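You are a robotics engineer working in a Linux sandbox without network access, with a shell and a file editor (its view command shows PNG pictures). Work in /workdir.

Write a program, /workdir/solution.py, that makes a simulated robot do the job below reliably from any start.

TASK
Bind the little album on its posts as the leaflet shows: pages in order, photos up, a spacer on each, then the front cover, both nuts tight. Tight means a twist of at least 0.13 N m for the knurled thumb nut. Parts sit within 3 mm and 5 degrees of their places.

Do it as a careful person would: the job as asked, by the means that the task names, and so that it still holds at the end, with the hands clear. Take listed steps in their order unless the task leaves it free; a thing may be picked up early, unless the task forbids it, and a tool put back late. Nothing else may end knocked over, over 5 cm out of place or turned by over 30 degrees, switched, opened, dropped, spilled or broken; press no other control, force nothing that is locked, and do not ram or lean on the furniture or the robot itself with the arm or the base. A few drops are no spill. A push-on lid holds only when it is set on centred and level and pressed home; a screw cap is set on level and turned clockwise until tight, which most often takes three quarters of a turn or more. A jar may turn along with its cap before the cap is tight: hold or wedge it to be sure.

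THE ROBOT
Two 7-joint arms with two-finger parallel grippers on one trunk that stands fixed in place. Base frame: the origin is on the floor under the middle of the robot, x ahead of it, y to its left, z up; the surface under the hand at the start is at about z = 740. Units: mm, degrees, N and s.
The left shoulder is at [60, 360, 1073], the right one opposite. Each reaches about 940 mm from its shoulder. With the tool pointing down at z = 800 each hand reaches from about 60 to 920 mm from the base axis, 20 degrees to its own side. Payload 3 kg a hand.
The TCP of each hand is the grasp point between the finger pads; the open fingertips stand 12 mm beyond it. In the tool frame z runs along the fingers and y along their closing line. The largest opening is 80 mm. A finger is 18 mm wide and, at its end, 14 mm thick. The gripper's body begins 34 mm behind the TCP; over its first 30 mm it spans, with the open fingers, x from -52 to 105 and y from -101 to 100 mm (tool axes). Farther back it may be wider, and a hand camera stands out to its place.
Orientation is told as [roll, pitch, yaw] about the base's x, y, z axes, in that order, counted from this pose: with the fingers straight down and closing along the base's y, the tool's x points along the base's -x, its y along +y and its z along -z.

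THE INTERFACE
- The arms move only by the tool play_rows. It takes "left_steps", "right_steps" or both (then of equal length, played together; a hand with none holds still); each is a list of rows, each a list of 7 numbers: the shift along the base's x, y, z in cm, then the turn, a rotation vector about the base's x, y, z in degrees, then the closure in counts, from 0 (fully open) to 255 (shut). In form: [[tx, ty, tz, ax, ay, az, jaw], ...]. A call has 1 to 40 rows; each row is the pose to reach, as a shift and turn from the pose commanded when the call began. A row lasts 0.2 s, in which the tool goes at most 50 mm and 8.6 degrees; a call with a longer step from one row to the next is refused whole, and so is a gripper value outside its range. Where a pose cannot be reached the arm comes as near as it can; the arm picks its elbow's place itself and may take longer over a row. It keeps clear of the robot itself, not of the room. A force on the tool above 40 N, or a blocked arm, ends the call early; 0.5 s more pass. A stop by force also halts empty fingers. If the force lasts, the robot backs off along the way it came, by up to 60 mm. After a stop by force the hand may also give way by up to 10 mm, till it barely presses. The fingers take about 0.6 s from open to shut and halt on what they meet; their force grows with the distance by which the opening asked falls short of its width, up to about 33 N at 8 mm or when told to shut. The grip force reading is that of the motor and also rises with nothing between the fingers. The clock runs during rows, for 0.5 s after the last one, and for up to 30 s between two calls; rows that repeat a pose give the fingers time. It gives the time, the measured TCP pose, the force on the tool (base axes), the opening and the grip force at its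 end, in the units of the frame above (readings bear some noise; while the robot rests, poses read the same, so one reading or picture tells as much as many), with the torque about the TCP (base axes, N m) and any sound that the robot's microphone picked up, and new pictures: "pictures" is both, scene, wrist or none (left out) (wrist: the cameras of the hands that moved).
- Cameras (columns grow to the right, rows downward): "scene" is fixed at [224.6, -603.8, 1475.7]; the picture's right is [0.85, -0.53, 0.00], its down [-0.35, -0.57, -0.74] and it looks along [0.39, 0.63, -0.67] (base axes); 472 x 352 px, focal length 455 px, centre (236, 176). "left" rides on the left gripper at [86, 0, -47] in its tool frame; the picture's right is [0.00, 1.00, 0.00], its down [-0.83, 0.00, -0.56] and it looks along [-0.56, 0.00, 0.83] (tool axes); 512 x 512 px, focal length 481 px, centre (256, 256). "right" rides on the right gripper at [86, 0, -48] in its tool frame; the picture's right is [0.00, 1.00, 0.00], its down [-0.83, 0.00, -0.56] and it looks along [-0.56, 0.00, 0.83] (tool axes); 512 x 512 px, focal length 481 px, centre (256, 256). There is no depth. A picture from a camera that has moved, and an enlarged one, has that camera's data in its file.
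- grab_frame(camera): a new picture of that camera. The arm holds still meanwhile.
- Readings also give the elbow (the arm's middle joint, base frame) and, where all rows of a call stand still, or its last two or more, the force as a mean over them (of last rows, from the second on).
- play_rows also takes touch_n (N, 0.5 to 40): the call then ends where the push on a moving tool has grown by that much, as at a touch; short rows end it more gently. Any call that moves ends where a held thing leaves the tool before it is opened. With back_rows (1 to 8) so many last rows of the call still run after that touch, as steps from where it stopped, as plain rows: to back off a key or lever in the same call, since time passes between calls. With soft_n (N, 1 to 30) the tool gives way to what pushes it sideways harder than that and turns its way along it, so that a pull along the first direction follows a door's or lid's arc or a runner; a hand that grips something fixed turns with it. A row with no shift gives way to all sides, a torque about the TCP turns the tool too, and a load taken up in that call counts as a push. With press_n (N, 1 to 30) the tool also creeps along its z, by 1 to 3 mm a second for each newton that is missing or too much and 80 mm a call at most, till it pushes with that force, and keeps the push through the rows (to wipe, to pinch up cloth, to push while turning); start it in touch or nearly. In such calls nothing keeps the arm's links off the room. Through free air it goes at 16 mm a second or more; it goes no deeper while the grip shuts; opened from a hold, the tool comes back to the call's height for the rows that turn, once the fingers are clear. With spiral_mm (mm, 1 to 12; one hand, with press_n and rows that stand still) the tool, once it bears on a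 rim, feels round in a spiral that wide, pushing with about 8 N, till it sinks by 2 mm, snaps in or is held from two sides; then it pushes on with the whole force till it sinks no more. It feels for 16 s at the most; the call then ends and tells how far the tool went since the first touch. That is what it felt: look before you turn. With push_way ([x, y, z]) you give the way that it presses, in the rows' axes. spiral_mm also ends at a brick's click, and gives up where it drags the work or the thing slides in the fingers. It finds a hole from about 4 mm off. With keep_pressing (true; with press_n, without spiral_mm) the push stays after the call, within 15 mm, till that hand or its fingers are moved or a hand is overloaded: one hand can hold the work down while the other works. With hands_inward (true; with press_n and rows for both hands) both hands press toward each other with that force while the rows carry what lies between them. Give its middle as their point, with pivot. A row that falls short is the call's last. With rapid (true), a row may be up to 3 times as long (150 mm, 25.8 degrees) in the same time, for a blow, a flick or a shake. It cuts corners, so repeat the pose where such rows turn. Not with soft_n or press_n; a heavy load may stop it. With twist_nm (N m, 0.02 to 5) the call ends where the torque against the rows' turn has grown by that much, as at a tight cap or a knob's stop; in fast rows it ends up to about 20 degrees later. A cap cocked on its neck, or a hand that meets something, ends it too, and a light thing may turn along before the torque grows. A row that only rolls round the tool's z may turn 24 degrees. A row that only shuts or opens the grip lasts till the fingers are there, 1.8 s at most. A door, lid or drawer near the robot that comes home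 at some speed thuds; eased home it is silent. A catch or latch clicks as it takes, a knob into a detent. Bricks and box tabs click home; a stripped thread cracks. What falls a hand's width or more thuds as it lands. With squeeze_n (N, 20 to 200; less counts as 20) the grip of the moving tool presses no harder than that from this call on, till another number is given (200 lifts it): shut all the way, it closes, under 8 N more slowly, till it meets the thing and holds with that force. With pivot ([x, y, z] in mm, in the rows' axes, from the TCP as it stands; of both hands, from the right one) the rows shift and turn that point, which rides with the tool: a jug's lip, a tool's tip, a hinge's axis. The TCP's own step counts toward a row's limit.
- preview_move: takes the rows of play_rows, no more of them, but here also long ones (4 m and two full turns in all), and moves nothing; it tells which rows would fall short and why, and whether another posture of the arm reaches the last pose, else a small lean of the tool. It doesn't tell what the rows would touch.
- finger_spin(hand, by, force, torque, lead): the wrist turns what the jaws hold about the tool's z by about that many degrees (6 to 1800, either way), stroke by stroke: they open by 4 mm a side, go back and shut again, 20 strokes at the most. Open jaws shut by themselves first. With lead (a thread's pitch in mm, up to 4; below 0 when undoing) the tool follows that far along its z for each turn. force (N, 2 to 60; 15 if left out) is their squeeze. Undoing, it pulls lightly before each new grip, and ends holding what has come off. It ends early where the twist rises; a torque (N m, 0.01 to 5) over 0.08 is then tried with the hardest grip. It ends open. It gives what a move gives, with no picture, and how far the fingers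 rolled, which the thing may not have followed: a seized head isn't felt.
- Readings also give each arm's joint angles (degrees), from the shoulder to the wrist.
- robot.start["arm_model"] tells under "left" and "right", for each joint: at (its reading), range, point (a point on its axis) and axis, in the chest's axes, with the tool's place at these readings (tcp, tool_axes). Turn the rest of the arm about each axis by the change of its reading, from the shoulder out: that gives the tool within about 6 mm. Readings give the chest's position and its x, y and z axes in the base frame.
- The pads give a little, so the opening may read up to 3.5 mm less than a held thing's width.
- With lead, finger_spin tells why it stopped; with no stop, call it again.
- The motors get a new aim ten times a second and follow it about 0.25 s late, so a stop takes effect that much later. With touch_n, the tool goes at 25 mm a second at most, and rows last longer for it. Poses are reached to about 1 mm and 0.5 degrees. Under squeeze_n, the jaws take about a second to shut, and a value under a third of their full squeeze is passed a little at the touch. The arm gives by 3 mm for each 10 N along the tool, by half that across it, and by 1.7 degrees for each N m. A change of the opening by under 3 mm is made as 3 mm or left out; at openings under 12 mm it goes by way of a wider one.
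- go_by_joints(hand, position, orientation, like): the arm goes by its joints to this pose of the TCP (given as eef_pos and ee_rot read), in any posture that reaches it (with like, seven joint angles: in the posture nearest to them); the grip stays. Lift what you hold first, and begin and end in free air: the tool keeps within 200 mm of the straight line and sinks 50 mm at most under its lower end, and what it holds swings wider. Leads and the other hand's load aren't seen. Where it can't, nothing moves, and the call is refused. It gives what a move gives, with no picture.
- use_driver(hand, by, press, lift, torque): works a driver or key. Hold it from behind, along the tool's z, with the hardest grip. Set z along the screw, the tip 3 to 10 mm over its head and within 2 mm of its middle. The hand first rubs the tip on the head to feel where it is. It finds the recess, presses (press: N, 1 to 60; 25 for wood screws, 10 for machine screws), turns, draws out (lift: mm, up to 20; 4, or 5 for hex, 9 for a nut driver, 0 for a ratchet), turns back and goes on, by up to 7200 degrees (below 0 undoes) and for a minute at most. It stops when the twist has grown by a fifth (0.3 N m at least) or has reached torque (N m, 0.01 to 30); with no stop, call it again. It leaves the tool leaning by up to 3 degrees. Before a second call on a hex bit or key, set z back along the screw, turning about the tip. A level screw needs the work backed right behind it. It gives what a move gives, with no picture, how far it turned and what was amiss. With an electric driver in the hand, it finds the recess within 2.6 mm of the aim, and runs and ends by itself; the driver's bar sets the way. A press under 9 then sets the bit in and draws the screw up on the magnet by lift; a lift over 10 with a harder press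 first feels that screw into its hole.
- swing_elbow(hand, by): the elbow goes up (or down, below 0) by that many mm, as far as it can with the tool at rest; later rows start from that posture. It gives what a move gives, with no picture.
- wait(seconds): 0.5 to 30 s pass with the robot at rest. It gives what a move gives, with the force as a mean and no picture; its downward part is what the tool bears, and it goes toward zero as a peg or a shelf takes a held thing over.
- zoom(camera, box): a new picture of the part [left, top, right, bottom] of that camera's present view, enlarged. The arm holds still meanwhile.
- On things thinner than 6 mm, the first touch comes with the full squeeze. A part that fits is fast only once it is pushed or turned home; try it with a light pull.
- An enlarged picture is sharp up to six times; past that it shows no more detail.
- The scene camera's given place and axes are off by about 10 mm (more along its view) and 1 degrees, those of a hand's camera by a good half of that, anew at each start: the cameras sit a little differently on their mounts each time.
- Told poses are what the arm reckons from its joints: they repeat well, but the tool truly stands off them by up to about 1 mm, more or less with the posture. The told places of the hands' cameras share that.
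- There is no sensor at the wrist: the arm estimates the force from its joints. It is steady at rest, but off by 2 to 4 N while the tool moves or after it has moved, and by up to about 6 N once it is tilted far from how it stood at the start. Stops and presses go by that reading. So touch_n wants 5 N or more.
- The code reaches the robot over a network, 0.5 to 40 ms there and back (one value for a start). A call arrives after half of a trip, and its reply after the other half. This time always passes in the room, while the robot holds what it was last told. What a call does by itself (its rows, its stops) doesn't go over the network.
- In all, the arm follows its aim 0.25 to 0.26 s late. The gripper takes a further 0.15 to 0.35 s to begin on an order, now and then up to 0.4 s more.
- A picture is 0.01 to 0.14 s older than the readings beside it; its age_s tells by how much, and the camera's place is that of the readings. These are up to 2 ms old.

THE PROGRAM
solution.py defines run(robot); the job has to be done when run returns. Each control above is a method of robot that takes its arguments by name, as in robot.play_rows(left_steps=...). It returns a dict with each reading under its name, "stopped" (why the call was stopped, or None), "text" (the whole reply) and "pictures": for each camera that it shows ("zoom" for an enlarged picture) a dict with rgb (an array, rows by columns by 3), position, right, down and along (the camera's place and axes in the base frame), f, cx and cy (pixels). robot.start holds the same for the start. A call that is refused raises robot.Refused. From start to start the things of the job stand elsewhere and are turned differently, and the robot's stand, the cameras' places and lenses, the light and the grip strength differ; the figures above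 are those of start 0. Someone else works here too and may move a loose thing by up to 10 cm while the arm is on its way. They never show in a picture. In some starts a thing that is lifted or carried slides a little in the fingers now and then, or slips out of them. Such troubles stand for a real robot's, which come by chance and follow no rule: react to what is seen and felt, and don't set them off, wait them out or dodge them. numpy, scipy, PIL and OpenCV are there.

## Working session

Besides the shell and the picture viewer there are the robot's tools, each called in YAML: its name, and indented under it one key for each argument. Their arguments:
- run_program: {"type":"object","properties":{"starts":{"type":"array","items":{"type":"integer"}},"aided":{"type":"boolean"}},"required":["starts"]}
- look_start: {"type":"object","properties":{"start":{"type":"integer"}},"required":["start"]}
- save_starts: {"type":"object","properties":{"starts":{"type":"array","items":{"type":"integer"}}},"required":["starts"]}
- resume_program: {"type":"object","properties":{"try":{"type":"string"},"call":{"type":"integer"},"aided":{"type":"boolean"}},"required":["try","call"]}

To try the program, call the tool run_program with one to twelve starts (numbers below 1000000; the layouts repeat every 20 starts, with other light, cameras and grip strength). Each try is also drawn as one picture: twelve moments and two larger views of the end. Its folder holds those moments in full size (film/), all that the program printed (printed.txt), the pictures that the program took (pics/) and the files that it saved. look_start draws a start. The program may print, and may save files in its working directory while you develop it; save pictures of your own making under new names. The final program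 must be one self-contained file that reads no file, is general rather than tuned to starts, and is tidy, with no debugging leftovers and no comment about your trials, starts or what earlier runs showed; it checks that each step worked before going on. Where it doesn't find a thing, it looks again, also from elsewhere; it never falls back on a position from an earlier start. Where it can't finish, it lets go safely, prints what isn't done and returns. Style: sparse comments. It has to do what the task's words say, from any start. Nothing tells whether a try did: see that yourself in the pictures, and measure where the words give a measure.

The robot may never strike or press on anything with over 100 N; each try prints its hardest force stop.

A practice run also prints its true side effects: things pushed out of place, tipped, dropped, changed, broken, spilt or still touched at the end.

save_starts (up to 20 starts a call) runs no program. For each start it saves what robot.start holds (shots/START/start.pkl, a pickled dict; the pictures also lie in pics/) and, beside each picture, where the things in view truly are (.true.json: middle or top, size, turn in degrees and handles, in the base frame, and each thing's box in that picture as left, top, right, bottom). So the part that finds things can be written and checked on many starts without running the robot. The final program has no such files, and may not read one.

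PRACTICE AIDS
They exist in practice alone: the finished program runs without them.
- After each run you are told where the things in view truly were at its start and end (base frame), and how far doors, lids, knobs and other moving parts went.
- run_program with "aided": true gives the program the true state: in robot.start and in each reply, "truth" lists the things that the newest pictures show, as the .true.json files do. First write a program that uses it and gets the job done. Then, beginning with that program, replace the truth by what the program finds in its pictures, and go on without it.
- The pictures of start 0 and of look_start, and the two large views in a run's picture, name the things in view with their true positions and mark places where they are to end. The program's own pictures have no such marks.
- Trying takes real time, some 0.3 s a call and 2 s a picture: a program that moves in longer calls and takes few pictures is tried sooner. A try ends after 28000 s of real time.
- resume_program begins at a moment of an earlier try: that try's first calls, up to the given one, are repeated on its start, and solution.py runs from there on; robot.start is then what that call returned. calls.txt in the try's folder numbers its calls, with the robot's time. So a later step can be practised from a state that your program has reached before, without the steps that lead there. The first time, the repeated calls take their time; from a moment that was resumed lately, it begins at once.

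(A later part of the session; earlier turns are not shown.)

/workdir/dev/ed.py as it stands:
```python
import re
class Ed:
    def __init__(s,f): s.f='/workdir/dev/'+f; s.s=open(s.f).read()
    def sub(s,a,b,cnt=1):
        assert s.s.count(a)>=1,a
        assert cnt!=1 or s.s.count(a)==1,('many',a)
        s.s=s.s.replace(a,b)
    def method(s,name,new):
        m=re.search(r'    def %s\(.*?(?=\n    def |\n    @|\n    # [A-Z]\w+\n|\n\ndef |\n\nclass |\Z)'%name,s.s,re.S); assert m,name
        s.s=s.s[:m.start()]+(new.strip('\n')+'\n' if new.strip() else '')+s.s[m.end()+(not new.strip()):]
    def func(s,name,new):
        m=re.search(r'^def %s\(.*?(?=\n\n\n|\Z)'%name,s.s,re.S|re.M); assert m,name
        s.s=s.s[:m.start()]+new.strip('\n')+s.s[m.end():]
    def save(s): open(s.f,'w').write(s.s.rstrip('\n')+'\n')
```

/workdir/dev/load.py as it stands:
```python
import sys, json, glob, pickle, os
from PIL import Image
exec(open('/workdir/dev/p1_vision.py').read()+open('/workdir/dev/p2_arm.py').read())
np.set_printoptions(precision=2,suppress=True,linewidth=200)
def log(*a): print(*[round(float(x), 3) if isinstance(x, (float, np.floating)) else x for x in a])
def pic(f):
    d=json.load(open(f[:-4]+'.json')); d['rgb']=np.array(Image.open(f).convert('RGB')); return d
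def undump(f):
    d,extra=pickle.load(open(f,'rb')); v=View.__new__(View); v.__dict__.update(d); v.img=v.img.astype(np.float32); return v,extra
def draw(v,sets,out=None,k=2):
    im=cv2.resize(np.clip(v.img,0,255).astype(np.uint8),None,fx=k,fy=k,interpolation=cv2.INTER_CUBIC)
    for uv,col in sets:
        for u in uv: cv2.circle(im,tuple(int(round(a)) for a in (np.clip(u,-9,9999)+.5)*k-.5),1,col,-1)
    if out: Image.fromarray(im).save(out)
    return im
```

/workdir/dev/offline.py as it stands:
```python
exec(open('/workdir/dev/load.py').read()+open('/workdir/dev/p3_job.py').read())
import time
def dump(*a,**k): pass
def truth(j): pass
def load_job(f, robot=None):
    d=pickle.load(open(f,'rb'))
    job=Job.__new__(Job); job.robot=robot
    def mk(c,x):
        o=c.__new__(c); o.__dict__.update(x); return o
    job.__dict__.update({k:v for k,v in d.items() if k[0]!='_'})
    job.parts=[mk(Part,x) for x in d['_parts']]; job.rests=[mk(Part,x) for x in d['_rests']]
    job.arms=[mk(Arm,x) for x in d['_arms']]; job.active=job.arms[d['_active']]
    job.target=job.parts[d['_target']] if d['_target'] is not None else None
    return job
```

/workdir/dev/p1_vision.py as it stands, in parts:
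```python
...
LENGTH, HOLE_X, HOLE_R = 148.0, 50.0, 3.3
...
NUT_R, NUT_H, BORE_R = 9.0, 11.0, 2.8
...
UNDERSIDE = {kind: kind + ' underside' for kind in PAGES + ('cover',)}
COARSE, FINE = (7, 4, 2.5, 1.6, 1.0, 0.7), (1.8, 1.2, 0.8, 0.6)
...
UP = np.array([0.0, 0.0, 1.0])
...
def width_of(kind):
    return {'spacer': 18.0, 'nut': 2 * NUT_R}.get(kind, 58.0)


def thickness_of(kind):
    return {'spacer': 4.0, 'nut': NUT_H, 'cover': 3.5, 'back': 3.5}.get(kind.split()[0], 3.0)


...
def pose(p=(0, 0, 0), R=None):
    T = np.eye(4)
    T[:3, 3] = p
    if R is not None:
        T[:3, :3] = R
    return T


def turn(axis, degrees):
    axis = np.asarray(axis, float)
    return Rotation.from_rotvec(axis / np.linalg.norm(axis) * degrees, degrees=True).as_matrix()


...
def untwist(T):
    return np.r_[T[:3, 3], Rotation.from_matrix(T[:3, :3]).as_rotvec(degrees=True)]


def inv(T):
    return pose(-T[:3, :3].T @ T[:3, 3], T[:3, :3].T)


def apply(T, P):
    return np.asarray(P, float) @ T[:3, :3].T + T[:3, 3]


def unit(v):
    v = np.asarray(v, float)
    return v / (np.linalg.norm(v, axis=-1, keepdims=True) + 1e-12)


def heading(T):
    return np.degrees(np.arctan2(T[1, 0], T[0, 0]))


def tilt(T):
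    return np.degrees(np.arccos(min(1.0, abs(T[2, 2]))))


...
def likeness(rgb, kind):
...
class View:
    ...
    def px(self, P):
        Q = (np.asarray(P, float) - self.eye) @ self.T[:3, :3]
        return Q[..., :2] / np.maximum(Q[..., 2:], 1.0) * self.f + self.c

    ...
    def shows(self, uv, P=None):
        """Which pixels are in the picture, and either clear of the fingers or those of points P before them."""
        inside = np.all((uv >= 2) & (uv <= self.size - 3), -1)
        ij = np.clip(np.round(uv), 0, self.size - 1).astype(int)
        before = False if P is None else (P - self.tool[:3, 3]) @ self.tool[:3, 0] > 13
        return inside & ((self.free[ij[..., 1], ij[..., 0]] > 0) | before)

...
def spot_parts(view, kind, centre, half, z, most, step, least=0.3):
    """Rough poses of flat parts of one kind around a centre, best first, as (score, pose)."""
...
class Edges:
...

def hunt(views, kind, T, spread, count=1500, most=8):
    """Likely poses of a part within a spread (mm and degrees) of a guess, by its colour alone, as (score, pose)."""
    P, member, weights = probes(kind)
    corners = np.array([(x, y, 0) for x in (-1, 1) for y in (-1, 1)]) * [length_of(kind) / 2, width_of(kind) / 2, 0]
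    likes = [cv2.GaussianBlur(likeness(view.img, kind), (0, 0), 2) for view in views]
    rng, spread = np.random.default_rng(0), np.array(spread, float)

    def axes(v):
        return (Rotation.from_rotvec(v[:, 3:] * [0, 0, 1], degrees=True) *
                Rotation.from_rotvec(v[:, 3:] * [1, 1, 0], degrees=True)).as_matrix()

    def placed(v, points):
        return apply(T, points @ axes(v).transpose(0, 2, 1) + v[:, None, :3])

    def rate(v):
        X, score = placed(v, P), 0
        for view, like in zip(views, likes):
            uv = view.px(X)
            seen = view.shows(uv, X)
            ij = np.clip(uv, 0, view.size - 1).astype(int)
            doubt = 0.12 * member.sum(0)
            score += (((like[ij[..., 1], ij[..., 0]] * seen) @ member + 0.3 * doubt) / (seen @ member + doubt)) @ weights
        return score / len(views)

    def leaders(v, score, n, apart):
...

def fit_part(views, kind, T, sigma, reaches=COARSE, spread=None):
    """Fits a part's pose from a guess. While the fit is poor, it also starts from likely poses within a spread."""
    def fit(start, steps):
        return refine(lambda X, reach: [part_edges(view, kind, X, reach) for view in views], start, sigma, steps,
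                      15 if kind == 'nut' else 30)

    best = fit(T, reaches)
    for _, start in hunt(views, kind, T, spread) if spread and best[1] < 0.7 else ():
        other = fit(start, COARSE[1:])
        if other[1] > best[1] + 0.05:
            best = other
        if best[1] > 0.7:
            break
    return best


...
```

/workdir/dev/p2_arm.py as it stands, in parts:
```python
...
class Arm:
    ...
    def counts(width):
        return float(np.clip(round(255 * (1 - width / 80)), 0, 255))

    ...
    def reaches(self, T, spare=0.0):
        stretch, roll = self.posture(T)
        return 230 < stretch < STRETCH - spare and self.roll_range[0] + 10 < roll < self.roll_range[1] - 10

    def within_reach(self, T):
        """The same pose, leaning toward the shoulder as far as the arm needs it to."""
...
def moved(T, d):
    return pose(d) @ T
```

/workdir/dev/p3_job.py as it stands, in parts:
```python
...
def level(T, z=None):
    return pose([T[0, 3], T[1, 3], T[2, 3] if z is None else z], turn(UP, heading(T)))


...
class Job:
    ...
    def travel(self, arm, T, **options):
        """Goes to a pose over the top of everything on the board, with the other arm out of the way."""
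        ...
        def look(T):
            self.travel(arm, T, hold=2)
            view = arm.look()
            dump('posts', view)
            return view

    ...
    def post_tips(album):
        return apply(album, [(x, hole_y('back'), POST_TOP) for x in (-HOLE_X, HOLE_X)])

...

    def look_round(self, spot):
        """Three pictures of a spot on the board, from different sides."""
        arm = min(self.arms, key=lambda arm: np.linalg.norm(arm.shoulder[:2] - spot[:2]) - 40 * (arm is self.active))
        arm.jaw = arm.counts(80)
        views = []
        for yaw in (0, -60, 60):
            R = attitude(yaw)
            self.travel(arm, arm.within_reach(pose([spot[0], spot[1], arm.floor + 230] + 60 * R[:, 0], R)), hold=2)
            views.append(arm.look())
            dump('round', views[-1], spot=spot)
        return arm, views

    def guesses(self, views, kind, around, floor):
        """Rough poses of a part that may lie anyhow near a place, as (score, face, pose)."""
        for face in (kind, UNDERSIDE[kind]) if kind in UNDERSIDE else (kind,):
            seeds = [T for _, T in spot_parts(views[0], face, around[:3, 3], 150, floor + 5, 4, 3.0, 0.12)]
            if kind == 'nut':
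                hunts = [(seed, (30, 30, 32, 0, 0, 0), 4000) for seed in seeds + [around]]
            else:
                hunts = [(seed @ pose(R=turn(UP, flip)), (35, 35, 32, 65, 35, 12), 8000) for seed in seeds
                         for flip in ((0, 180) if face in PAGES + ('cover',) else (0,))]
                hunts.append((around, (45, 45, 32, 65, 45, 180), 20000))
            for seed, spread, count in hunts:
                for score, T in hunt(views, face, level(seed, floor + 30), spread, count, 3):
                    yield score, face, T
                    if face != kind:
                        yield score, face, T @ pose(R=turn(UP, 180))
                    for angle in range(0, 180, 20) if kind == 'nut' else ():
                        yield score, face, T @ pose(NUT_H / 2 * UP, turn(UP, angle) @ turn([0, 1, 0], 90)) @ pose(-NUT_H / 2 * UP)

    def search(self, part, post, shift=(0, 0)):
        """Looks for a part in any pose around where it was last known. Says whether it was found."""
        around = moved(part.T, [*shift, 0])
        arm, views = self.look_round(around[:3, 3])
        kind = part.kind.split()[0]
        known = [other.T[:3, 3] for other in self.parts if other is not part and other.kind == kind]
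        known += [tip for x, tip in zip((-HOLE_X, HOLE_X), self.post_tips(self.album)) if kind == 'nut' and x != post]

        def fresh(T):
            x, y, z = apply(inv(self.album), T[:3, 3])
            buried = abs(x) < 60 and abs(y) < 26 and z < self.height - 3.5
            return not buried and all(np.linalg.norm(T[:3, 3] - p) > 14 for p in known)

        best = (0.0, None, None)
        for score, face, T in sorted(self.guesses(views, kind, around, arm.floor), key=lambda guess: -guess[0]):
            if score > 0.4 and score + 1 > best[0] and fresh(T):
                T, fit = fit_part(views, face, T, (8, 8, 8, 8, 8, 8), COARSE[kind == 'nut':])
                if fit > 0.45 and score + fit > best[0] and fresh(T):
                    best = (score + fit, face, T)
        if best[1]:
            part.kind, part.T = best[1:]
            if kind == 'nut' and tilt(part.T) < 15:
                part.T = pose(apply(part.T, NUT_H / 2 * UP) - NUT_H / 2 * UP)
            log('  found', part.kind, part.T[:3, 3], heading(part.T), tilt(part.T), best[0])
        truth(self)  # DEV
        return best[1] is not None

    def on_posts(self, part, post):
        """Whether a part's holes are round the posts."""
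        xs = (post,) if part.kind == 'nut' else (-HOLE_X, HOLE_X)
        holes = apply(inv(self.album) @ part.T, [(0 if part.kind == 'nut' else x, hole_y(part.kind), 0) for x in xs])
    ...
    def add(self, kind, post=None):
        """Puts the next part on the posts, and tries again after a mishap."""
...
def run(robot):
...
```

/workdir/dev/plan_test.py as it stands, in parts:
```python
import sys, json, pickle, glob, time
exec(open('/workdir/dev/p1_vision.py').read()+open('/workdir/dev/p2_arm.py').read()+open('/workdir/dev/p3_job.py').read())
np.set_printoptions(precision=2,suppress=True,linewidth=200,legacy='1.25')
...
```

View /tmp/m.png

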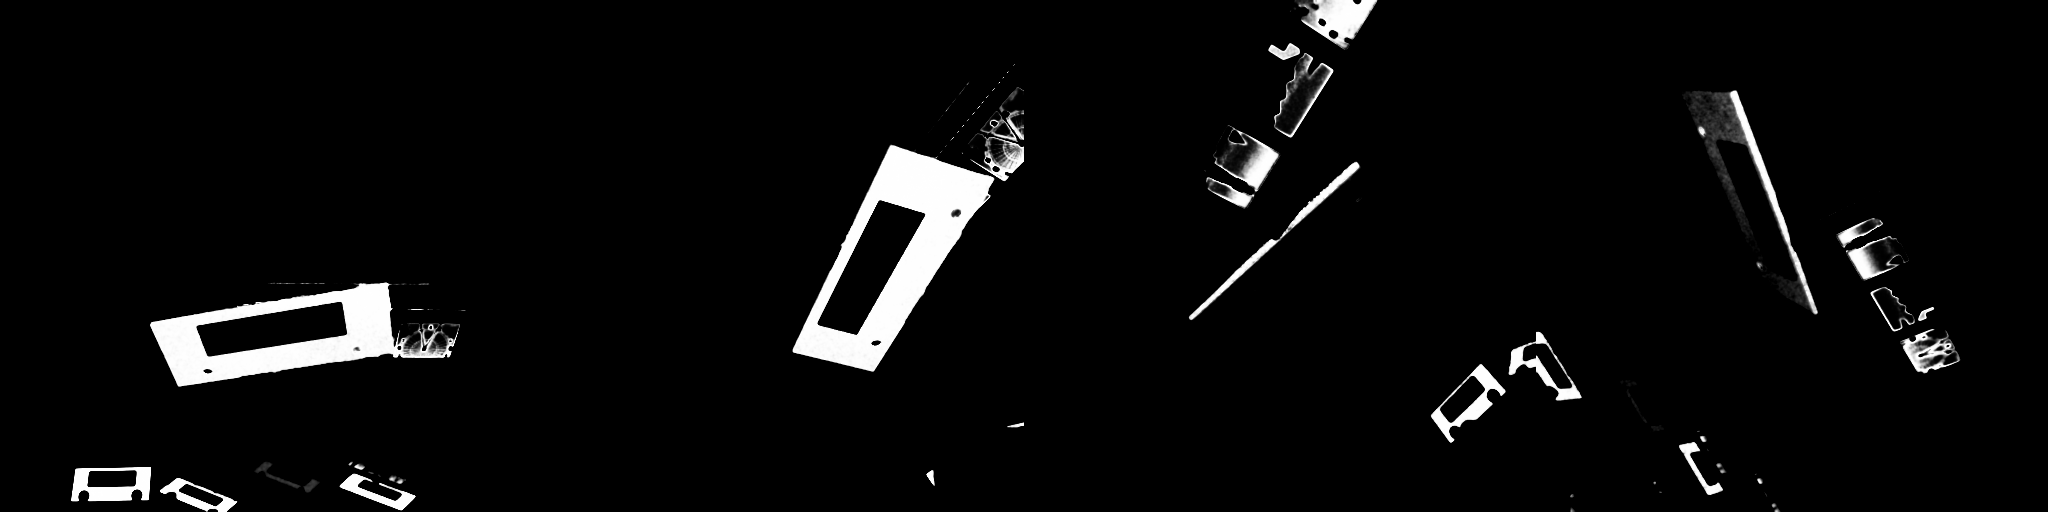

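```bash
cd /workdir; python3 - <<'EOF'
import sys; sys.path.insert(0,'dev')
from ed import Ed
e=Ed('p1_vision.py')
e.sub("""        X, score = placed(v, P), 0
        for view, like in zip(views, likes):
            uv = view.px(X)
            seen = view.shows(uv, X)
            ij = np.clip(uv, 0, view.size - 1).astype(int)
            doubt = 0.12 * member.sum(0)
            score += (((like[ij[..., 1], ij[..., 0]] * seen) @ member + 0.3 * doubt) / (seen @ member + doubt)) @ weights
        return score / len(views)
""","""        X, normal, scores, facing = placed(v, P), axes(v)[:, :, 2] @ T[:3, :3].T, [], []
        for view, like in zip(views, likes):
            uv = view.px(X)
            seen = view.shows(uv, X)
            ij = np.clip(uv, 0, view.size - 1).astype(int)
            doubt = 0.12 * member.sum(0)
            share = ((like[ij[..., 1], ij[..., 0]] * seen) @ member + 0.3 * doubt) / (seen @ member + doubt)
            scores.append(share @ weights)
            facing.append(np.clip((normal * unit(view.eye - X[:, 0])).sum(1), 0.15, 0.7) ** 2)
        return np.average(scores, 0, facing)
""")
e.sub("""def fit_part(views""",'''def quads(view, kind):
    """Poses of a flat part that fit the four corners of one of the biggest patches of its colour."""
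    patches = cv2.morphologyEx(np.uint8(likeness(view.img, kind) > 0.5), cv2.MORPH_OPEN, np.ones((3, 3)))
    corners = np.array([(1, 1, 0), (1, -1, 0), (-1, -1, 0), (-1, 1, 0)]) * [LENGTH / 2, width_of(kind) / 2, 0]
    lens = np.array([[view.f, 0, view.c[0]], [0, view.f, view.c[1]], [0, 0, 1]])
    hulls = map(cv2.convexHull, cv2.findContours(patches, cv2.RETR_EXTERNAL, cv2.CHAIN_APPROX_SIMPLE)[0])
    for hull in sorted((h for h in hulls if len(h) > 3 and cv2.contourArea(h) > 800), key=cv2.contourArea)[-3:]:
        uv = cv2.approxPolyN(np.float32(hull), 4).reshape(4, 2).astype(float)
        for first in (0, 1):
            for r, t, miss in zip(*cv2.solvePnPGeneric(corners, np.roll(uv, first, 0), lens, None, flags=cv2.SOLVEPNP_IPPE)[1:]):
                if miss < 8:
                    T = view.T @ pose(t.ravel(), cv2.Rodrigues(r)[0])
                    yield T @ pose(R=turn([1, 0, 0], 180 * (T[2, 2] < 0)))


def fit_part(views''')
e.save()

e=Ed('p3_job.py')
e.method('look_round','''    def look_round(self, arm, spot, yaws):
        """Pictures of a spot on the board, from different sides."""
        arm.jaw = arm.counts(80)
        views = []
        for R in map(attitude, yaws):
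            T = arm.within_reach(pose([spot[0], spot[1], arm.floor + 230] + 60 * R[:, 0], R))
            if R[0, 0] < 0 or arm.reaches(T):
                self.travel(arm, T, hold=2)
                views.append(arm.look())
                dump('round', views[-1], spot=spot)
        return views
''')
e.method('guesses','''    def guesses(self, views, kind, around, floor):
        """Rough poses of a part that may lie anyhow near a place, as (score, face, pose)."""
        faces = (kind, UNDERSIDE[kind]) if kind in UNDERSIDE else (kind,)
        flips = [pose(R=turn(UP, a)) for a in (0, 180)[:len(faces)]]
        found = [T for view in views for T in quads(view, kind) if kind != 'nut' and -15 < T[2, 3] - floor < 90]
        for face in faces:
            seeds = [T for _, T in spot_parts(views[0], face, around[:3, 3], 150, floor + 5, 4, 3.0, 0.12)]
            if kind == 'nut':
                hunts = [(seed, (30, 30, 32, 0, 0, 0), 4000) for seed in seeds + [around]]
            else:
                hunts = [(seed @ flip, (35, 35, 32, 65, 35, 12), 8000) for seed in seeds for flip in flips[:1 + (face == kind)]]
                hunts.append((around, (45, 45, 32, 65, 45, 180), 20000))
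            for seed, spread, count in hunts:
                for score, T in hunt(views, face, level(seed, floor + 30), spread, count, 3):
                    if kind == 'nut':
                        lying = [turn(UP, a) @ turn([0, 1, 0], 90) for a in range(0, 180, 20)]
                        yield from ((score, kind, T @ pose(NUT_H / 2 * (UP - R[:, 2]), R)) for R in [np.eye(3)] + lying)
                    elif score > 0.35:
                        found.append(T)
        for i, T in enumerate(found if kind != 'nut' else ()):
            if all(np.abs(untwist(inv(other) @ T)).max() > 6 for other in found[:i]):
                for face, flip in itertools.product(faces, flips):
                    score, X = hunt(views, face, T @ flip, (6, 6, 10, 10, 6, 4), 200, 1)[0]
                    yield score, face, X
''')
e.method('search','''    def search(self, part, post, shift=(0, 0)):
        """Looks for a part in any pose around where it was last known. Says whether it was found."""
        around, kind = moved(part.T, [*shift, 0]), part.kind.split()[0]
        arm = min(self.arms, key=lambda arm: np.linalg.norm(arm.shoulder[:2] - around[:2, 3]) - 40 * (arm is self.active))
        known = [other.T[:3, 3] for other in self.parts if other is not part and other.kind == kind]
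        known += [tip for x, tip in zip((-HOLE_X, HOLE_X), self.post_tips(self.album)) if kind == 'nut' and x != post]

        def fresh(T):
            x, y, z = apply(inv(self.album), T[:3, 3])
            buried = abs(x) < 60 and abs(y) < 26 and z < self.height - 3.5
            return not buried and all(np.linalg.norm(T[:3, 3] - p) > 14 for p in known)

        best, views = (0.0, None, None), []
        for yaws in ((0, -60, 60), (120, -120))[:1 + (shift == (0, 0))]:
            views += self.look_round(arm, around[:3, 3], yaws)
            for score, face, T in sorted(self.guesses(views, kind, around, arm.floor), key=lambda guess: -guess[0]):
                facing = [view for view in views if kind == 'nut' or unit(view.eye - T[:3, 3]) @ T[:3, 2] > 0.25]
                if facing and score > 0.4 and score + 1 > best[0] and fresh(T):
                    T, fit = fit_part(facing, face, T, (8, 8, 8, 8, 8, 8), COARSE[kind == 'nut':])
                    if fit > 0.45 and score + fit > best[0] and fresh(T):
                        best = (score + fit, face, T)
            if best[1]:
                part.kind, part.T = best[1:]
                if kind == 'nut' and tilt(part.T) < 15:
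                    part.T = pose(apply(part.T, NUT_H / 2 * UP) - NUT_H / 2 * UP)
                log('  found', part.kind, part.T[:3, 3], heading(part.T), tilt(part.T), best[0])
                break
        truth(self)  # DEV
        return best[1] is not None
''')
e.save()
EOF
cat > dev/search_test.py <<'EOF'
exec(open('/workdir/dev/offline.py').read())
import re
def cases(dirs):
    for R in dirs:
        txt=open(R+'/log.txt').read()
        sts=[(m.start(),m[1]) for m in re.finditer(r'state_([\d.]+)\n',txt)]
        for m in re.finditer(r'((?:\[\d+\]){3,5})(  found ([^\n]*)\n)?   true ([a-z ]+) (\[.*?\]) (\S+) (\S+)',txt):
            fs=[glob.glob(R+'/v%03d_round.pkl'%int(i)) for i in re.findall(r'\d+',m[1])]
            st=[s for p,s in sts if p<m.start()]
            if all(fs) and st: yield R,R+'/state_%s.pkl'%st[-1],[f[0] for f in fs],(m[4],np.array(eval(m[5])),m[6],m[7]),m[3]
_log=log
def log(*a): pass
if __name__=='__main__':
  seen=set()
  for R,st,fs,tr,old in cases(sys.argv[2:]):
    key=(R,tuple((tr[1]/12).round()),old is None)
    if key in seen or not re.search(sys.argv[1],tr[0]+' '+(old or 'none')): continue
    seen.add(key)
    job=load_job(st); views=[undump(f)[0] for f in fs]; spot=undump(fs[0])[1]['spot']
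    part=job.target; part.T=level(part.T); part.T[:3,3]=spot
    job.look_round=lambda arm,s,yaws:views[:3] if 0 in yaws else views[3:]
    t=time.time(); ok=job.search(part,None if part.kind!='nut' else (-50,50)['nut' in job.stack],(0,0) if len(views)>3 else (0,1e-9))
    c=apply(part.T,[0,0,thickness_of(part.kind)/2])
    print(R[-4:],fs[0][-14:-10],'old',old is not None,'new',ok,part.kind,c.round(),round(heading(part.T)),round(tilt(part.T)),'|',(tr[1]-c).round(),*tr[2:],round(time.time()-t),flush=True)
EOF
(python3 dev/search_test.py 'cover' runs/024_start{2000,2003,1004} > /tmp/a.txt 2>&1 &  python3 dev/search_test.py 'cover|none' runs/024_start{2006,1019,1013} > /tmp/b.txt 2>&1; wait); cat /tmp/a.txt /tmp/b.txt
```

```text
Still running in the background as job /tmp/bash_jobs.1000/880d2a5395d2 (pid 6816).
```

```bash
cat /tmp/a.txt /tmp/b.txt
```

```text
2000 v086 old True new True cover [736. -95. 769.] -101 3 | [-1.  0.  0.] -101.0 3 73
2000 v093 old False new True cover [619.  76. 788.] 0 55 | [ 111. -136.  -11.] -102.0 50 46
2000 v111 old False new True cover underside [686. 131. 777.] -92 55 | [  40. -190.    1.] -112.0 53 42
2000 v199 old False new True cover [705. -67. 786.] -152 53 | [ 2.  2. -7.] -152.0 55 52
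2000 v221 old False new True cover [695. -69. 786.] -157 54 | [ 2.  2. -7.] -157.0 56 41
2000 v237 old True new True cover [697. -66. 778.] -158 52 | [ 0. -1.  1.] -157.0 56 42
2000 v240 old True new True cover underside [ 716. -113.  761.] 22 4 | [-0.  1.  1.] -158.0 176 46
2000 v247 old True new True cover underside [ 717. -114.  761.] 23 4 | [-1. -0.  1.] -157.0 176 49
2003 v083 old True new True cover [ 649. -262.  767.] -90 0 | [ 0.  0. -1.] -90.0 0 82
2003 v090 old True new True cover [ 575. -120.  812.] -77 18 | [-0.  0. -1.] -77.0 18 70
2003 v093 old False new True cover [ 572. -120.  806.] -77 0 | [-1. -1. -0.] -77.0 1 83
2006 v080 old True new True cover [ 840. -188.  766.] -90 8 | [ 1.  1. -0.] -90.0 7 74
2006 v087 old True new True cover [ 839. -182.  765.] -90 7 | [ 0.  0. -0.] -90.0 7 76
2006 v107 old True new True cover [784. -17. 814.] -89 18 | [0. 1. 0.] -89.0 17 100
2006 v110 old True new True cover [770. -18. 807.] -86 6 | [-0.  1. -0.] -86.0 6 75
2006 v113 old True new True cover underside [702. -16. 763.] 89 14 | [ 1.  0. -0.] -91.0 165 40
2006 v116 old True new True cover underside [712. -99. 763.] 94 12 | [ 1.  1. -1.] -86.0 168 58
1019 v501 old True new True cover [583.  23. 812.] -90 18 | [-0. -0.  1.] -90.0 17 87
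1019 v504 old True new True cover [571.  23. 806.] -91 3 | [ 0. -1.  0.] -91.0 1 88
```

```bash
cd /workdir; pkill -f search_test; cat > /tmp/t.py <<'EOF'
__name__='x'
exec(open('/workdir/dev/search_test.py').read())
for R,st,fs,tr,old in cases(['runs/024_start2000']):
    if fs[0][-14:-10] not in ('v093','v111','v199'): continue
    job=load_job(st); views=[undump(f)[0] for f in fs]; spot=undump(fs[0])[1]['spot']
    t=time.time()
    G=sorted(job.guesses(views,'cover',pose(spot,level(job.target.T)[:3,:3]),754),key=lambda g:-g[0]); print(len(G),time.time()-t,tr)
    for s,f,T in G[:6]:
        fc=[round(unit(view.eye - T[:3, 3]) @ T[:3, 2],2) for view in views]
        X,fit=fit_part([v for v,c in zip(views,fc) if c>.25] or views,f,T,(8,)*6)
        print('  ',round(s,2),f,X[:3,3],round(heading(X)),round(tilt(X)),round(fit,2),np.array(fc))
EOF
OMP_NUM_THREADS=1 OPENBLAS_NUM_THREADS=1 python3 /tmp/t.py
```

```text
44 30.16659688949585 ('front cover', array([730., -60., 777.]), '-102.0', '50')
   0.51 cover underside [620.65  72.26 780.13] 1 58 0.8 [ 0.11  0.51 -0.25]
   0.49 cover underside [618.4  90.6 798.9] -7 28 0.3 [0.37 0.8  0.1 ]
   0.48 cover underside [673.18 134.94 798.91] -85 58 0.54 [0.06 0.41 0.16]
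   0.48 cover underside [623.42  88.07 778.15] -12 44 0.42 [ 0.32  0.71 -0.02]
   0.47 cover [621.25  83.   777.13] 0 28 0.3 [0.61 0.89 0.32]
   0.47 cover [621.19  83.27 776.97] 0 28 0.33 [0.62 0.9  0.33]
28 21.639535903930664 ('front cover', array([726., -59., 778.]), '-112.0', '53')
   0.5 cover underside [683.26 134.48 780.09] -90 54 0.57 [0.1  0.43 0.17]
   0.44 cover underside [676.39 134.26 777.71] 96 54 0.4 [0.06 0.42 0.11]
   0.4 cover [683.96 134.18 777.18] -90 54 0.57 [0.04 0.37 0.13]
   0.33 cover [679.88 135.6  790.24] 91 55 0.58 [0.09 0.43 0.17]
   0.24 cover underside [707.31 -51.36 771.08] 77 71 0.17 [-0.13 -0.11  0.25]
   0.24 cover [723.04 -51.77 751.97] 73 67 0.17 [-0.11 -0.11  0.25]
52 29.466988801956177 ('front cover', array([707., -65., 779.]), '-152.0', '55')
   0.53 cover [620.5   98.05 790.32] -18 57 0.38 [ 0.15  0.62 -0.12]
   0.53 cover [622.55 103.59 792.84] -24 56 0.41 [ 0.13  0.61 -0.11]
   0.52 cover [704.21 -65.85 784.51] -152 53 0.86 [ 0.17 -0.01  0.58]
   0.51 cover [704.12 -65.92 784.74] -152 53 0.86 [ 0.16 -0.03  0.57]
   0.51 cover [704.26 -65.81 784.39] -152 53 0.86 [ 0.17 -0.02  0.57]
   0.49 cover [703.69 -66.29 785.88] -152 53 0.86 [ 0.11 -0.06  0.54]
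```

```bash
cd /workdir; python3 - <<'EOF'
import sys; sys.path.insert(0,'dev')
from ed import Ed
e=Ed('p1_vision.py')
e.sub("""def hunt(views""","""@functools.lru_cache(10)
def colour_map(view, kind):
    return cv2.GaussianBlur(likeness(view.img, kind), (0, 0), 2)


def hunt(views""")
e.sub("""    likes = [cv2.GaussianBlur(likeness(view.img, kind), (0, 0), 2) for view in views]
""","""    likes = [colour_map(view, kind) for view in views]
""")
e.sub("""        X, normal, scores, facing = placed(v, P), axes(v)[:, :, 2] @ T[:3, :3].T, [], []
""","""        X, (middle, over), scores, facing = placed(v, P), placed(v, np.outer((0, 1), UP)).swapaxes(0, 1), [], []
""")
e.sub("(normal * unit(view.eye - X[:, 0]))","((over - middle) * unit(view.eye - middle))")
e.save()
e=Ed('p3_job.py')
e.sub("if facing and score > 0.4","if len(facing) > 1 and score > 0.4")
e.save()
EOF
cat > /tmp/t.py <<'EOF'
__name__='x'
exec(open('/workdir/dev/search_test.py').read())
import cProfile,pstats
for R,st,fs,tr,old in cases(['runs/024_start2003']):
    if fs[0][-14:-10] not in ('v093',): continue
    job=load_job(st); views=[undump(f)[0] for f in fs]; spot=undump(fs[0])[1]['spot']
    cProfile.run("G=sorted(job.guesses(views,'cover',pose(spot,level(job.target.T)[:3,:3]),754),key=lambda g:-g[0])",'/tmp/p'); print(len(G))
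    pstats.Stats('/tmp/p').sort_stats('tottime').print_stats(8)
EOF
python3 /tmp/t.py | grep -v '^$' | cut -c1-130
```

```text
72
Thu Dec 24 20:46:16 2026    /tmp/p
         469356 function calls (469351 primitive calls) in 40.319 seconds
   Ordered by: internal time
   List reduced from 172 to 8 due to restriction <8>
   ncalls  tottime  percall  cumtime  percall filename:lineno(function)
     2528   10.488    0.004   10.489    0.004 <string>:158(px)
    56230    7.633    0.000    7.633    0.000 {method 'reduce' of 'numpy.ufunc' objects}
     2528    6.197    0.002   15.058    0.006 <string>:172(shows)
      842    2.738    0.003   35.671    0.042 <string>:447(rate)
     2109    1.822    0.001    5.009    0.002 <string>:444(placed)
     2194    1.692    0.001    1.692    0.001 <string>:440(axes)
     2116    1.493    0.001    1.495    0.001 <string>:68(apply)
```

```bash
cd /workdir; python3 - <<'EOF'
import sys; sys.path.insert(0,'dev')
from ed import Ed
e=Ed('p3_job.py')
e.sub("def guesses(self, views, kind, around, floor):","def guesses(self, views, kind, around, floor, thorough):")
e.sub("""        for face in faces:
            seeds =""","""        for face in faces if thorough else ():
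            seeds =""")
e.sub("""        for yaws in ((0, -60, 60), (120, -120))[:1 + (shift == (0, 0))]:
            views += self.look_round(arm, around[:3, 3], yaws)
            for score, face, T in sorted(self.guesses(views, kind, around, arm.floor), key=lambda guess: -guess[0]):
""","""        for effort, yaws in enumerate(((0, -60, 60), (), (120, -120))[:2 + (shift == (0, 0))]):
            views += self.look_round(arm, around[:3, 3], yaws)
            for score, face, T in sorted(self.guesses(views, kind, around, arm.floor, effort), key=lambda guess: -guess[0]):
""")
e.sub("""            if best[1]:
                part.kind, part.T = best[1:]""","""            if best[0] > (0 if effort else 1.4):
                part.kind, part.T = best[1:]""")
e.save()
s=open('dev/search_test.py').read().replace("views[:3] if 0 in yaws else views[3:]","views[:3] if 0 in yaws else views[3:] if yaws else []")
open('dev/search_test.py','w').write(s)
EOF
export OMP_NUM_THREADS=1 OPENBLAS_NUM_THREADS=1; (timeout 560 python3 dev/search_test.py . runs/024_start{1004,2003,1008} > /tmp/a.txt 2>&1 &  timeout 560 python3 dev/search_test.py . runs/024_start{1017,2006,1013} > /tmp/b.txt 2>&1; wait); cat /tmp/a.txt /tmp/b.txt | sed -E 's/ +/ /g; s/old True new True/TT/'
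```

```text
1004 v019 TT red [ 710. -309. 769.] -90 3 | [-1. -0. 1.] -90.0 3 4
1004 v032 TT spacer [ 595. -170. 757.] 91 1 | [-0. 0. -1.] -90.0 0 1
1004 v049 TT yellow [643. -41. 765.] -89 17 | [-1. -0. 1.] -90.0 17 3
1004 v052 TT yellow [642. -40. 763.] -88 13 | [-2. -1. 1.] -89.0 14 3
1004 v069 TT spacer [ 752. -203. 785.] -125 10 | [-1. 0. -1.] 55.0 170 10
1004 v087 TT green [784. -3. 766.] -87 21 | [-1. 1. 2.] -87.0 21 4
1004 v090 TT green [792. -2. 765.] -86 7 | [ 0. -0. 2.] -86.0 7 3
1004 v105 TT spacer [ 755. -354. 770.] 47 3 | [-0. -0. -1.] 46.0 3 9
1004 v118 TT teal [ 613. -342. 765.] -90 18 | [ 0. -0. 1.] -90.0 17 2
1004 v121 TT teal [ 631. -342. 762.] -89 12 | [-0. -0. 1.] -89.0 11 4
1004 v138 TT spacer [767. 33. 771.] -31 7 | [-1. -1. -2.] -31.0 3 13
1004 v155 TT pink [ 720. -148. 800.] -86 1 | [-1. -0. 0.] -87.0 1 2
1004 v172 TT spacer [ 744. -124. 806.] 91 20 | [-1. -1. -1.] -90.0 19 2
1004 v189 TT cover [ 770. -262. 795.] -95 29 | [ 0. -1. -0.] -96.0 32 52
1004 v192 old False new False cover [ 808. -265. 796.] -89 0 | [-28. 8. -17.] -94.0 56 27
1004 v280 old False new True cover [ 754. -259. 776.] -156 61 | [-0. -3. 5.] -156.0 63 29
1004 v343 TT cover underside [ 750. -265. 778.] -156 55 | [ 1. -1. 2.] -156.0 59 38
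1004 v346 TT cover underside [ 770. -310. 761.] 23 4 | [-0. 1. -0.] -157.0 176 11
2003 v083 TT cover [ 649. -262. 767.] -90 0 | [ 0. 0. -1.] -90.0 0 12
2003 v090 TT cover [ 575. -120. 812.] -77 18 | [-0. 0. -1.] -77.0 18 12
2003 v093 old False new True cover [ 572. -120. 806.] -77 0 | [-1. -1. -0.] -77.0 1 10
2003 v097 TT cover [ 572. -120. 806.] -77 0 | [-1. -1. 0.] -77.0 1 9
2003 v118 TT nut [539. -21. 760.] 0 0 | [ 0. 0. -1.] -126.0 180 4
2003 v121 TT nut [538. -14. 760.] 0 0 | [-0. 0. -1.] -118.0 180 3
1008 v019 TT red [732. -92. 792.] -90 46 | [-2. 1. 1.] -90.0 46 3
1008 v022 TT red [717. -92. 773.] -87 0 | [-1. 2. 0.] -87.0 0 3
1008 v028 TT red [724. -89. 772.] -89 0 | [0. 1. 1.] -89.0 0 1
1008 v041 TT spacer [740. -71. 779.] -91 2 | [ 0. 1. -0.] -91.0 180 8
1008 v058 TT yellow [668. 24. 769.] -88 14 | [-0. 2. 1.] -88.0 14 3
1008 v064 TT yellow underside [664. 31. 765.] 72 10 | [-1. 1. -2.] -107.0 171 4
1008 v085 TT spacer [ 756. -269. 770.] 36 3 | [-0. 1. -1.] 35.0 3 9
1008 v102 TT green [730. -40. 786.] -54 1 | [-0. 1. 1.] -55.0 0 1
1008 v115 TT spacer [ 756. -284. 770.] -140 3 | [ 0. 2. -1.] 40.0 3 9
1008 v128 TT teal [ 696. -133. 777.] -90 48 | [-2. 2. 1.] -90.0 47 3
1008 v131 TT teal [ 666. -132. 756.] -91 0 | [-0. 1. 1.] -91.0 0 4
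1008 v150 TT spacer [740. -64. 799.] 90 6 | [-0. 2. -0.] -91.0 175 2
1008 v172 TT pink [637. 68. 760.] -91 10 | [-1. -0. 2.] -90.0 10 3
1008 v189 TT spacer [803. 10. 757.] 116 0 | [-0. 1. -1.] -63.0 180 2
1008 v195 TT spacer [796. 6. 756.] 122 0 | [-1. 0. -0.] -58.0 180 1
1008 v198 TT spacer [798. 5. 756.] -58 3 | [-1. 2. 0.] -58.0 180 2
1008 v204 TT spacer [803. -2. 757.] -59 1 | [ 0. 0. -1.] -58.0 180 2
1008 v213 TT spacer [807. -10. 757.] 121 0 | [-0. 0. -1.] -59.0 180 1
1008 v222 TT spacer [810. -16. 757.] -60 0 | [-0. 0. -1.] -59.0 180 1
1017 v019 TT red [673. -57. 771.] -91 0 | [0. 1. 2.] -91.0 0 2
1017 v032 TT spacer [688. -20. 778.] 91 1 | [0. 1. 1.] -89.0 180 9
1017 v049 TT yellow [553. 163. 766.] -90 1 | [-0. 1. 1.] -90.0 0 6
1017 v062 TT spacer [ 704. -232. 768.] 32 2 | [1. 1. 1.] 32.0 3 9
1017 v076 TT green [717. 86. 796.] -86 30 | [-0. 1. 1.] -87.0 30 3
1017 v082 TT green [722. 88. 795.] -88 26 | [-0. 2. 2.] -88.0 26 3
1017 v105 TT spacer [ 704. -312. 768.] 21 4 | [1. 0. 1.] 20.0 4 10
1017 v118 TT teal [671. -27. 791.] -91 0 | [1. 1. 3.] -92.0 0 2
1017 v131 TT spacer [705. 204. 765.] 153 8 | [-0. 0. -0.] -28.0 8 2
1017 v148 TT pink [653. 145. 765.] -89 7 | [-0. 0. 2.] -90.0 7 4
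1017 v161 TT spacer [706. 110. 756.] 120 2 | [0. 0. 0.] -60.0 0 9
1017 v185 TT spacer [718. 117. 756.] 122 3 | [0. 0. 0.] -58.0 0 2
1017 v188 TT spacer [713. 114. 756.] -54 1 | [-0. 0. 0.] -54.0 0 1
1017 v267 TT cover [ 748. -213. 765.] -90 1 | [1. 1. 1.] -90.0 0 5
1017 v280 TT nut [686. 28. 813.] 0 0 | [-0. 0. -0.] -115.0 1 5
1017 v291 TT nut [625. -61. 759.] 0 0 | [1. 1. 0.] -87.0 0 5
2006 v080 TT cover [ 840. -188. 766.] -90 8 | [ 1. 1. -0.] -90.0 7 7
2006 v087 TT cover [ 839. -182. 765.] -90 7 | [ 0. 0. -0.] -90.0 7 8
2006 v107 TT cover [784. -17. 814.] -89 18 | [0. 1. 0.] -89.0 17 14
2006 v110 TT cover [770. -18. 807.] -86 6 | [-0. 1. -0.] -86.0 6 4
2006 v113 TT cover underside [702. -16. 763.] 89 14 | [ 1. 0. -0.] -91.0 165 3
2006 v116 TT cover underside [712. -99. 763.] 94 12 | [ 1. 1. -1.] -86.0 168 4
2006 v138 TT nut [618. -32. 760.] 0 0 | [ 0. 0. -1.] -91.0 0 4
2006 v145 TT nut [633. -27. 759.] 0 0 | [ 1. 1. -0.] -92.0 0 4
2006 v152 TT nut [784. 24. 813.] 0 0 | [ 0. 0. -0.] -91.0 1 5
2006 v162 TT nut [785. 24. 813.] 0 0 | [1. 0. 0.] -92.0 1 4
2006 v180 TT nut [741. -64. 760.] 0 0 | [-0. 1. -1.] -76.0 0 5
2006 v183 TT nut [740. -71. 760.] 0 0 | [ 1. 0. -1.] -68.0 0 4
2006 v195 TT nut [741. -53. 760.] 0 0 | [ 1. 1. -1.] -68.0 0 4
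2006 v241 TT nut [738. -90. 760.] 0 0 | [ 1. 0. -1.] -68.0 0 5
2006 v244 TT nut [738. -83. 760.] 0 0 | [ 1. 0. -1.] -68.0 0 5
2006 v260 TT nut [776. -82. 814.] 0 0 | [ 0. 1. -1.] -51.0 1 5
1013 v019 TT red [625. -90. 771.] -84 1 | [ 1. -0. 2.] -83.0 0 5
1013 v032 TT spacer [641. -20. 777.] 90 5 | [-1. 0. 2.] -89.0 175 9
1013 v049 TT yellow [522. 142. 763.] -90 14 | [-1. -0. 1.] -90.0 13 3
1013 v066 TT spacer [ 653. -172. 760.] -139 54 | [-2. -1. 2.] 42.0 126 9
1013 v069 old False new True spacer [ 660. -179. 745.] 42 73 | [-6. 4. 18.] 42.0 102 11
1013 v079 TT spacer [ 656. -176. 762.] 41 79 | [-2. 1. 1.] 42.0 102 9
1013 v103 old False new True spacer [ 645. -159. 763.] 59 90 | [-2. -0. 0.] 60.0 90 11
1013 v107 TT spacer [ 645. -158. 763.] -121 90 | [-2. -1. 0.] 60.0 90 9
1013 v136 TT spacer [ 635. -152. 762.] 38 6 | [-2. -0. 0.] 38.0 174 8
1013 v154 TT green [667. 88. 796.] -88 30 | [-1. 1. 1.] -88.0 30 3
1013 v159 TT green [715. 147. 766.] -82 7 | [-1. -1. 1.] -83.0 7 5
1013 v174 TT spacer [ 656. -231. 769.] -141 8 | [-2. -1. 0.] 40.0 3 10
1013 v197 TT teal [ 551. -137. 761.] -90 11 | [-1. -1. 2.] -90.0 11 4
1013 v216 TT spacer [656. 111. 764.] 126 10 | [-1. -0. -0.] -54.0 9 1
1013 v233 TT pink [624. 1. 799.] -90 0 | [-1. -0. 1.] -90.0 1 2
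1013 v246 TT spacer [655. 301. 766.] 166 1 | [-0. -0. -0.] -15.0 0 8
1013 v259 TT cover [620. -40. 806.] -88 3 | [-0. -1. -0.] -87.0 1 50
1013 v272 TT nut [637. 30. 814.] 0 0 | [-1. -1. -1.] -109.0 1 4
1013 v283 TT nut [531. -35. 759.] 0 0 | [-2. -2. -0.] 179.0 0 5
1013 v342 TT nut [578. -50. 812.] 0 0 | [-2. -0. 0.] 170.0 9 5
```

```bash
cd /workdir; grep -l 'stand up' runs/*/log.txt; grep -A4 'stand up' runs/*/log.txt | cut -c1-150 | head -12; grep -E 'nut .* 1[78][0-9]$' runs/*/log.txt | cut -c1-110 | awk -F: '!s[$1]++'; tail -32 runs/017_start21/log.txt | cut -c1-120 | grep -v stroke
```

```text
runs/017_start21/log.txt:[101]   truth knurled thumb nut [717.0, -92.0, 759.0] 36.0 180
runs/024_start2003/log.txt:[117]   truth knurled thumb nut [539.0, -21.0, 759.0] -126.0 180
[83]  loc spacer [635.07  40.26 765.68] -89.3 0.3 0.96
[84]  held [ 0.   -0.14 -0.1   0.06 -0.2  -0.01] 0.95 16.9
[85]  held [ 0.02 -0.07  0.14 -0.01  0.11  0.07] 0.91 16.9
  home 0 0.18
[86]  held [-0.09 -0.01  0.72 -0.04  0.66  0.05] 0.84 16.9
  enter None 1.29 13.09 [-0.1 -1.1  0.5]
  down False 13.99 [-0.1 -1.1  0.5]
[87]  seat [ 0.41 -0.12  1.89  0.1  -0.15 -0.34] 0.88
cover right  2.52 [ 0.  -0.1  4. ] [ 0.    0.04 -1.  ] t 492.7
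[88]  loc cover [ 854.72 -379.96  766.68] -89.73 0.25 0.97
[89]  loc cover [ 854.88 -379.65  766.72] -89.76 1.22 0.86
[90]  held [-0.31  0.35 -0.29 -0.02 -0.58 -0.06] 0.8 57.1
[91]  held [-0.01 -0.1  -2.58 -3.65  0.26  0.41] 0.84 56.8
  home 1 0.29
[92]  held [ 0.24  0.26  0.36 -1.35  0.13 -0.06] 0.68 56.8
  enter None 0.3 11.05 [-0.8 -0.4  1.3]
  down False 11.56 [-0.8 -0.4  1.3]
[93]  seat [ 0.68 -0.38  3.15  4.81  0.09 -0.17] 0.92
TROUBLE the front cover is not seen flat on the stack
  at [ 784.3  -169.39  898.6 ] 67.8 515.3 None
[94]   truth front cover [785.0, -171.0, 808.0] -90.0 5
   truth back cover [785.0, -170.0, 792.0] -90.0 0
[95][96][97]  found cover [ 784.73 -170.56  808.01] -89.97 4.88 1.69
nut right  0.97 [ 0.  0. 14.] [ 0.  0. -1.] t 529.0
[98]  loc nut [ 665.77 -122.63  754.47] -0.0 0.0 0.96
[99]  loc nut [ 666.77 -122.38  754.52] -0.0 0.0 0.66
[100]  held [-0.06  0.07  1.11 -0.01 -1.    0.  ] 1.0 17.2
TROUBLE the right arm stopped: stopped in row 9 (right hand): the held thing left the tool; the commanded pose is now th
  at [ 758.62 -120.24  834.46] 0.0 551.7 stopped in row 9 (right hand): the held thing left the tool; the commanded pose
[101]   truth knurled thumb nut [717.0, -92.0, 759.0] 36.0 180
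   truth knurled thumb nut [680.0, -205.0, 759.0] -90.0 0
[102][103][104]
```

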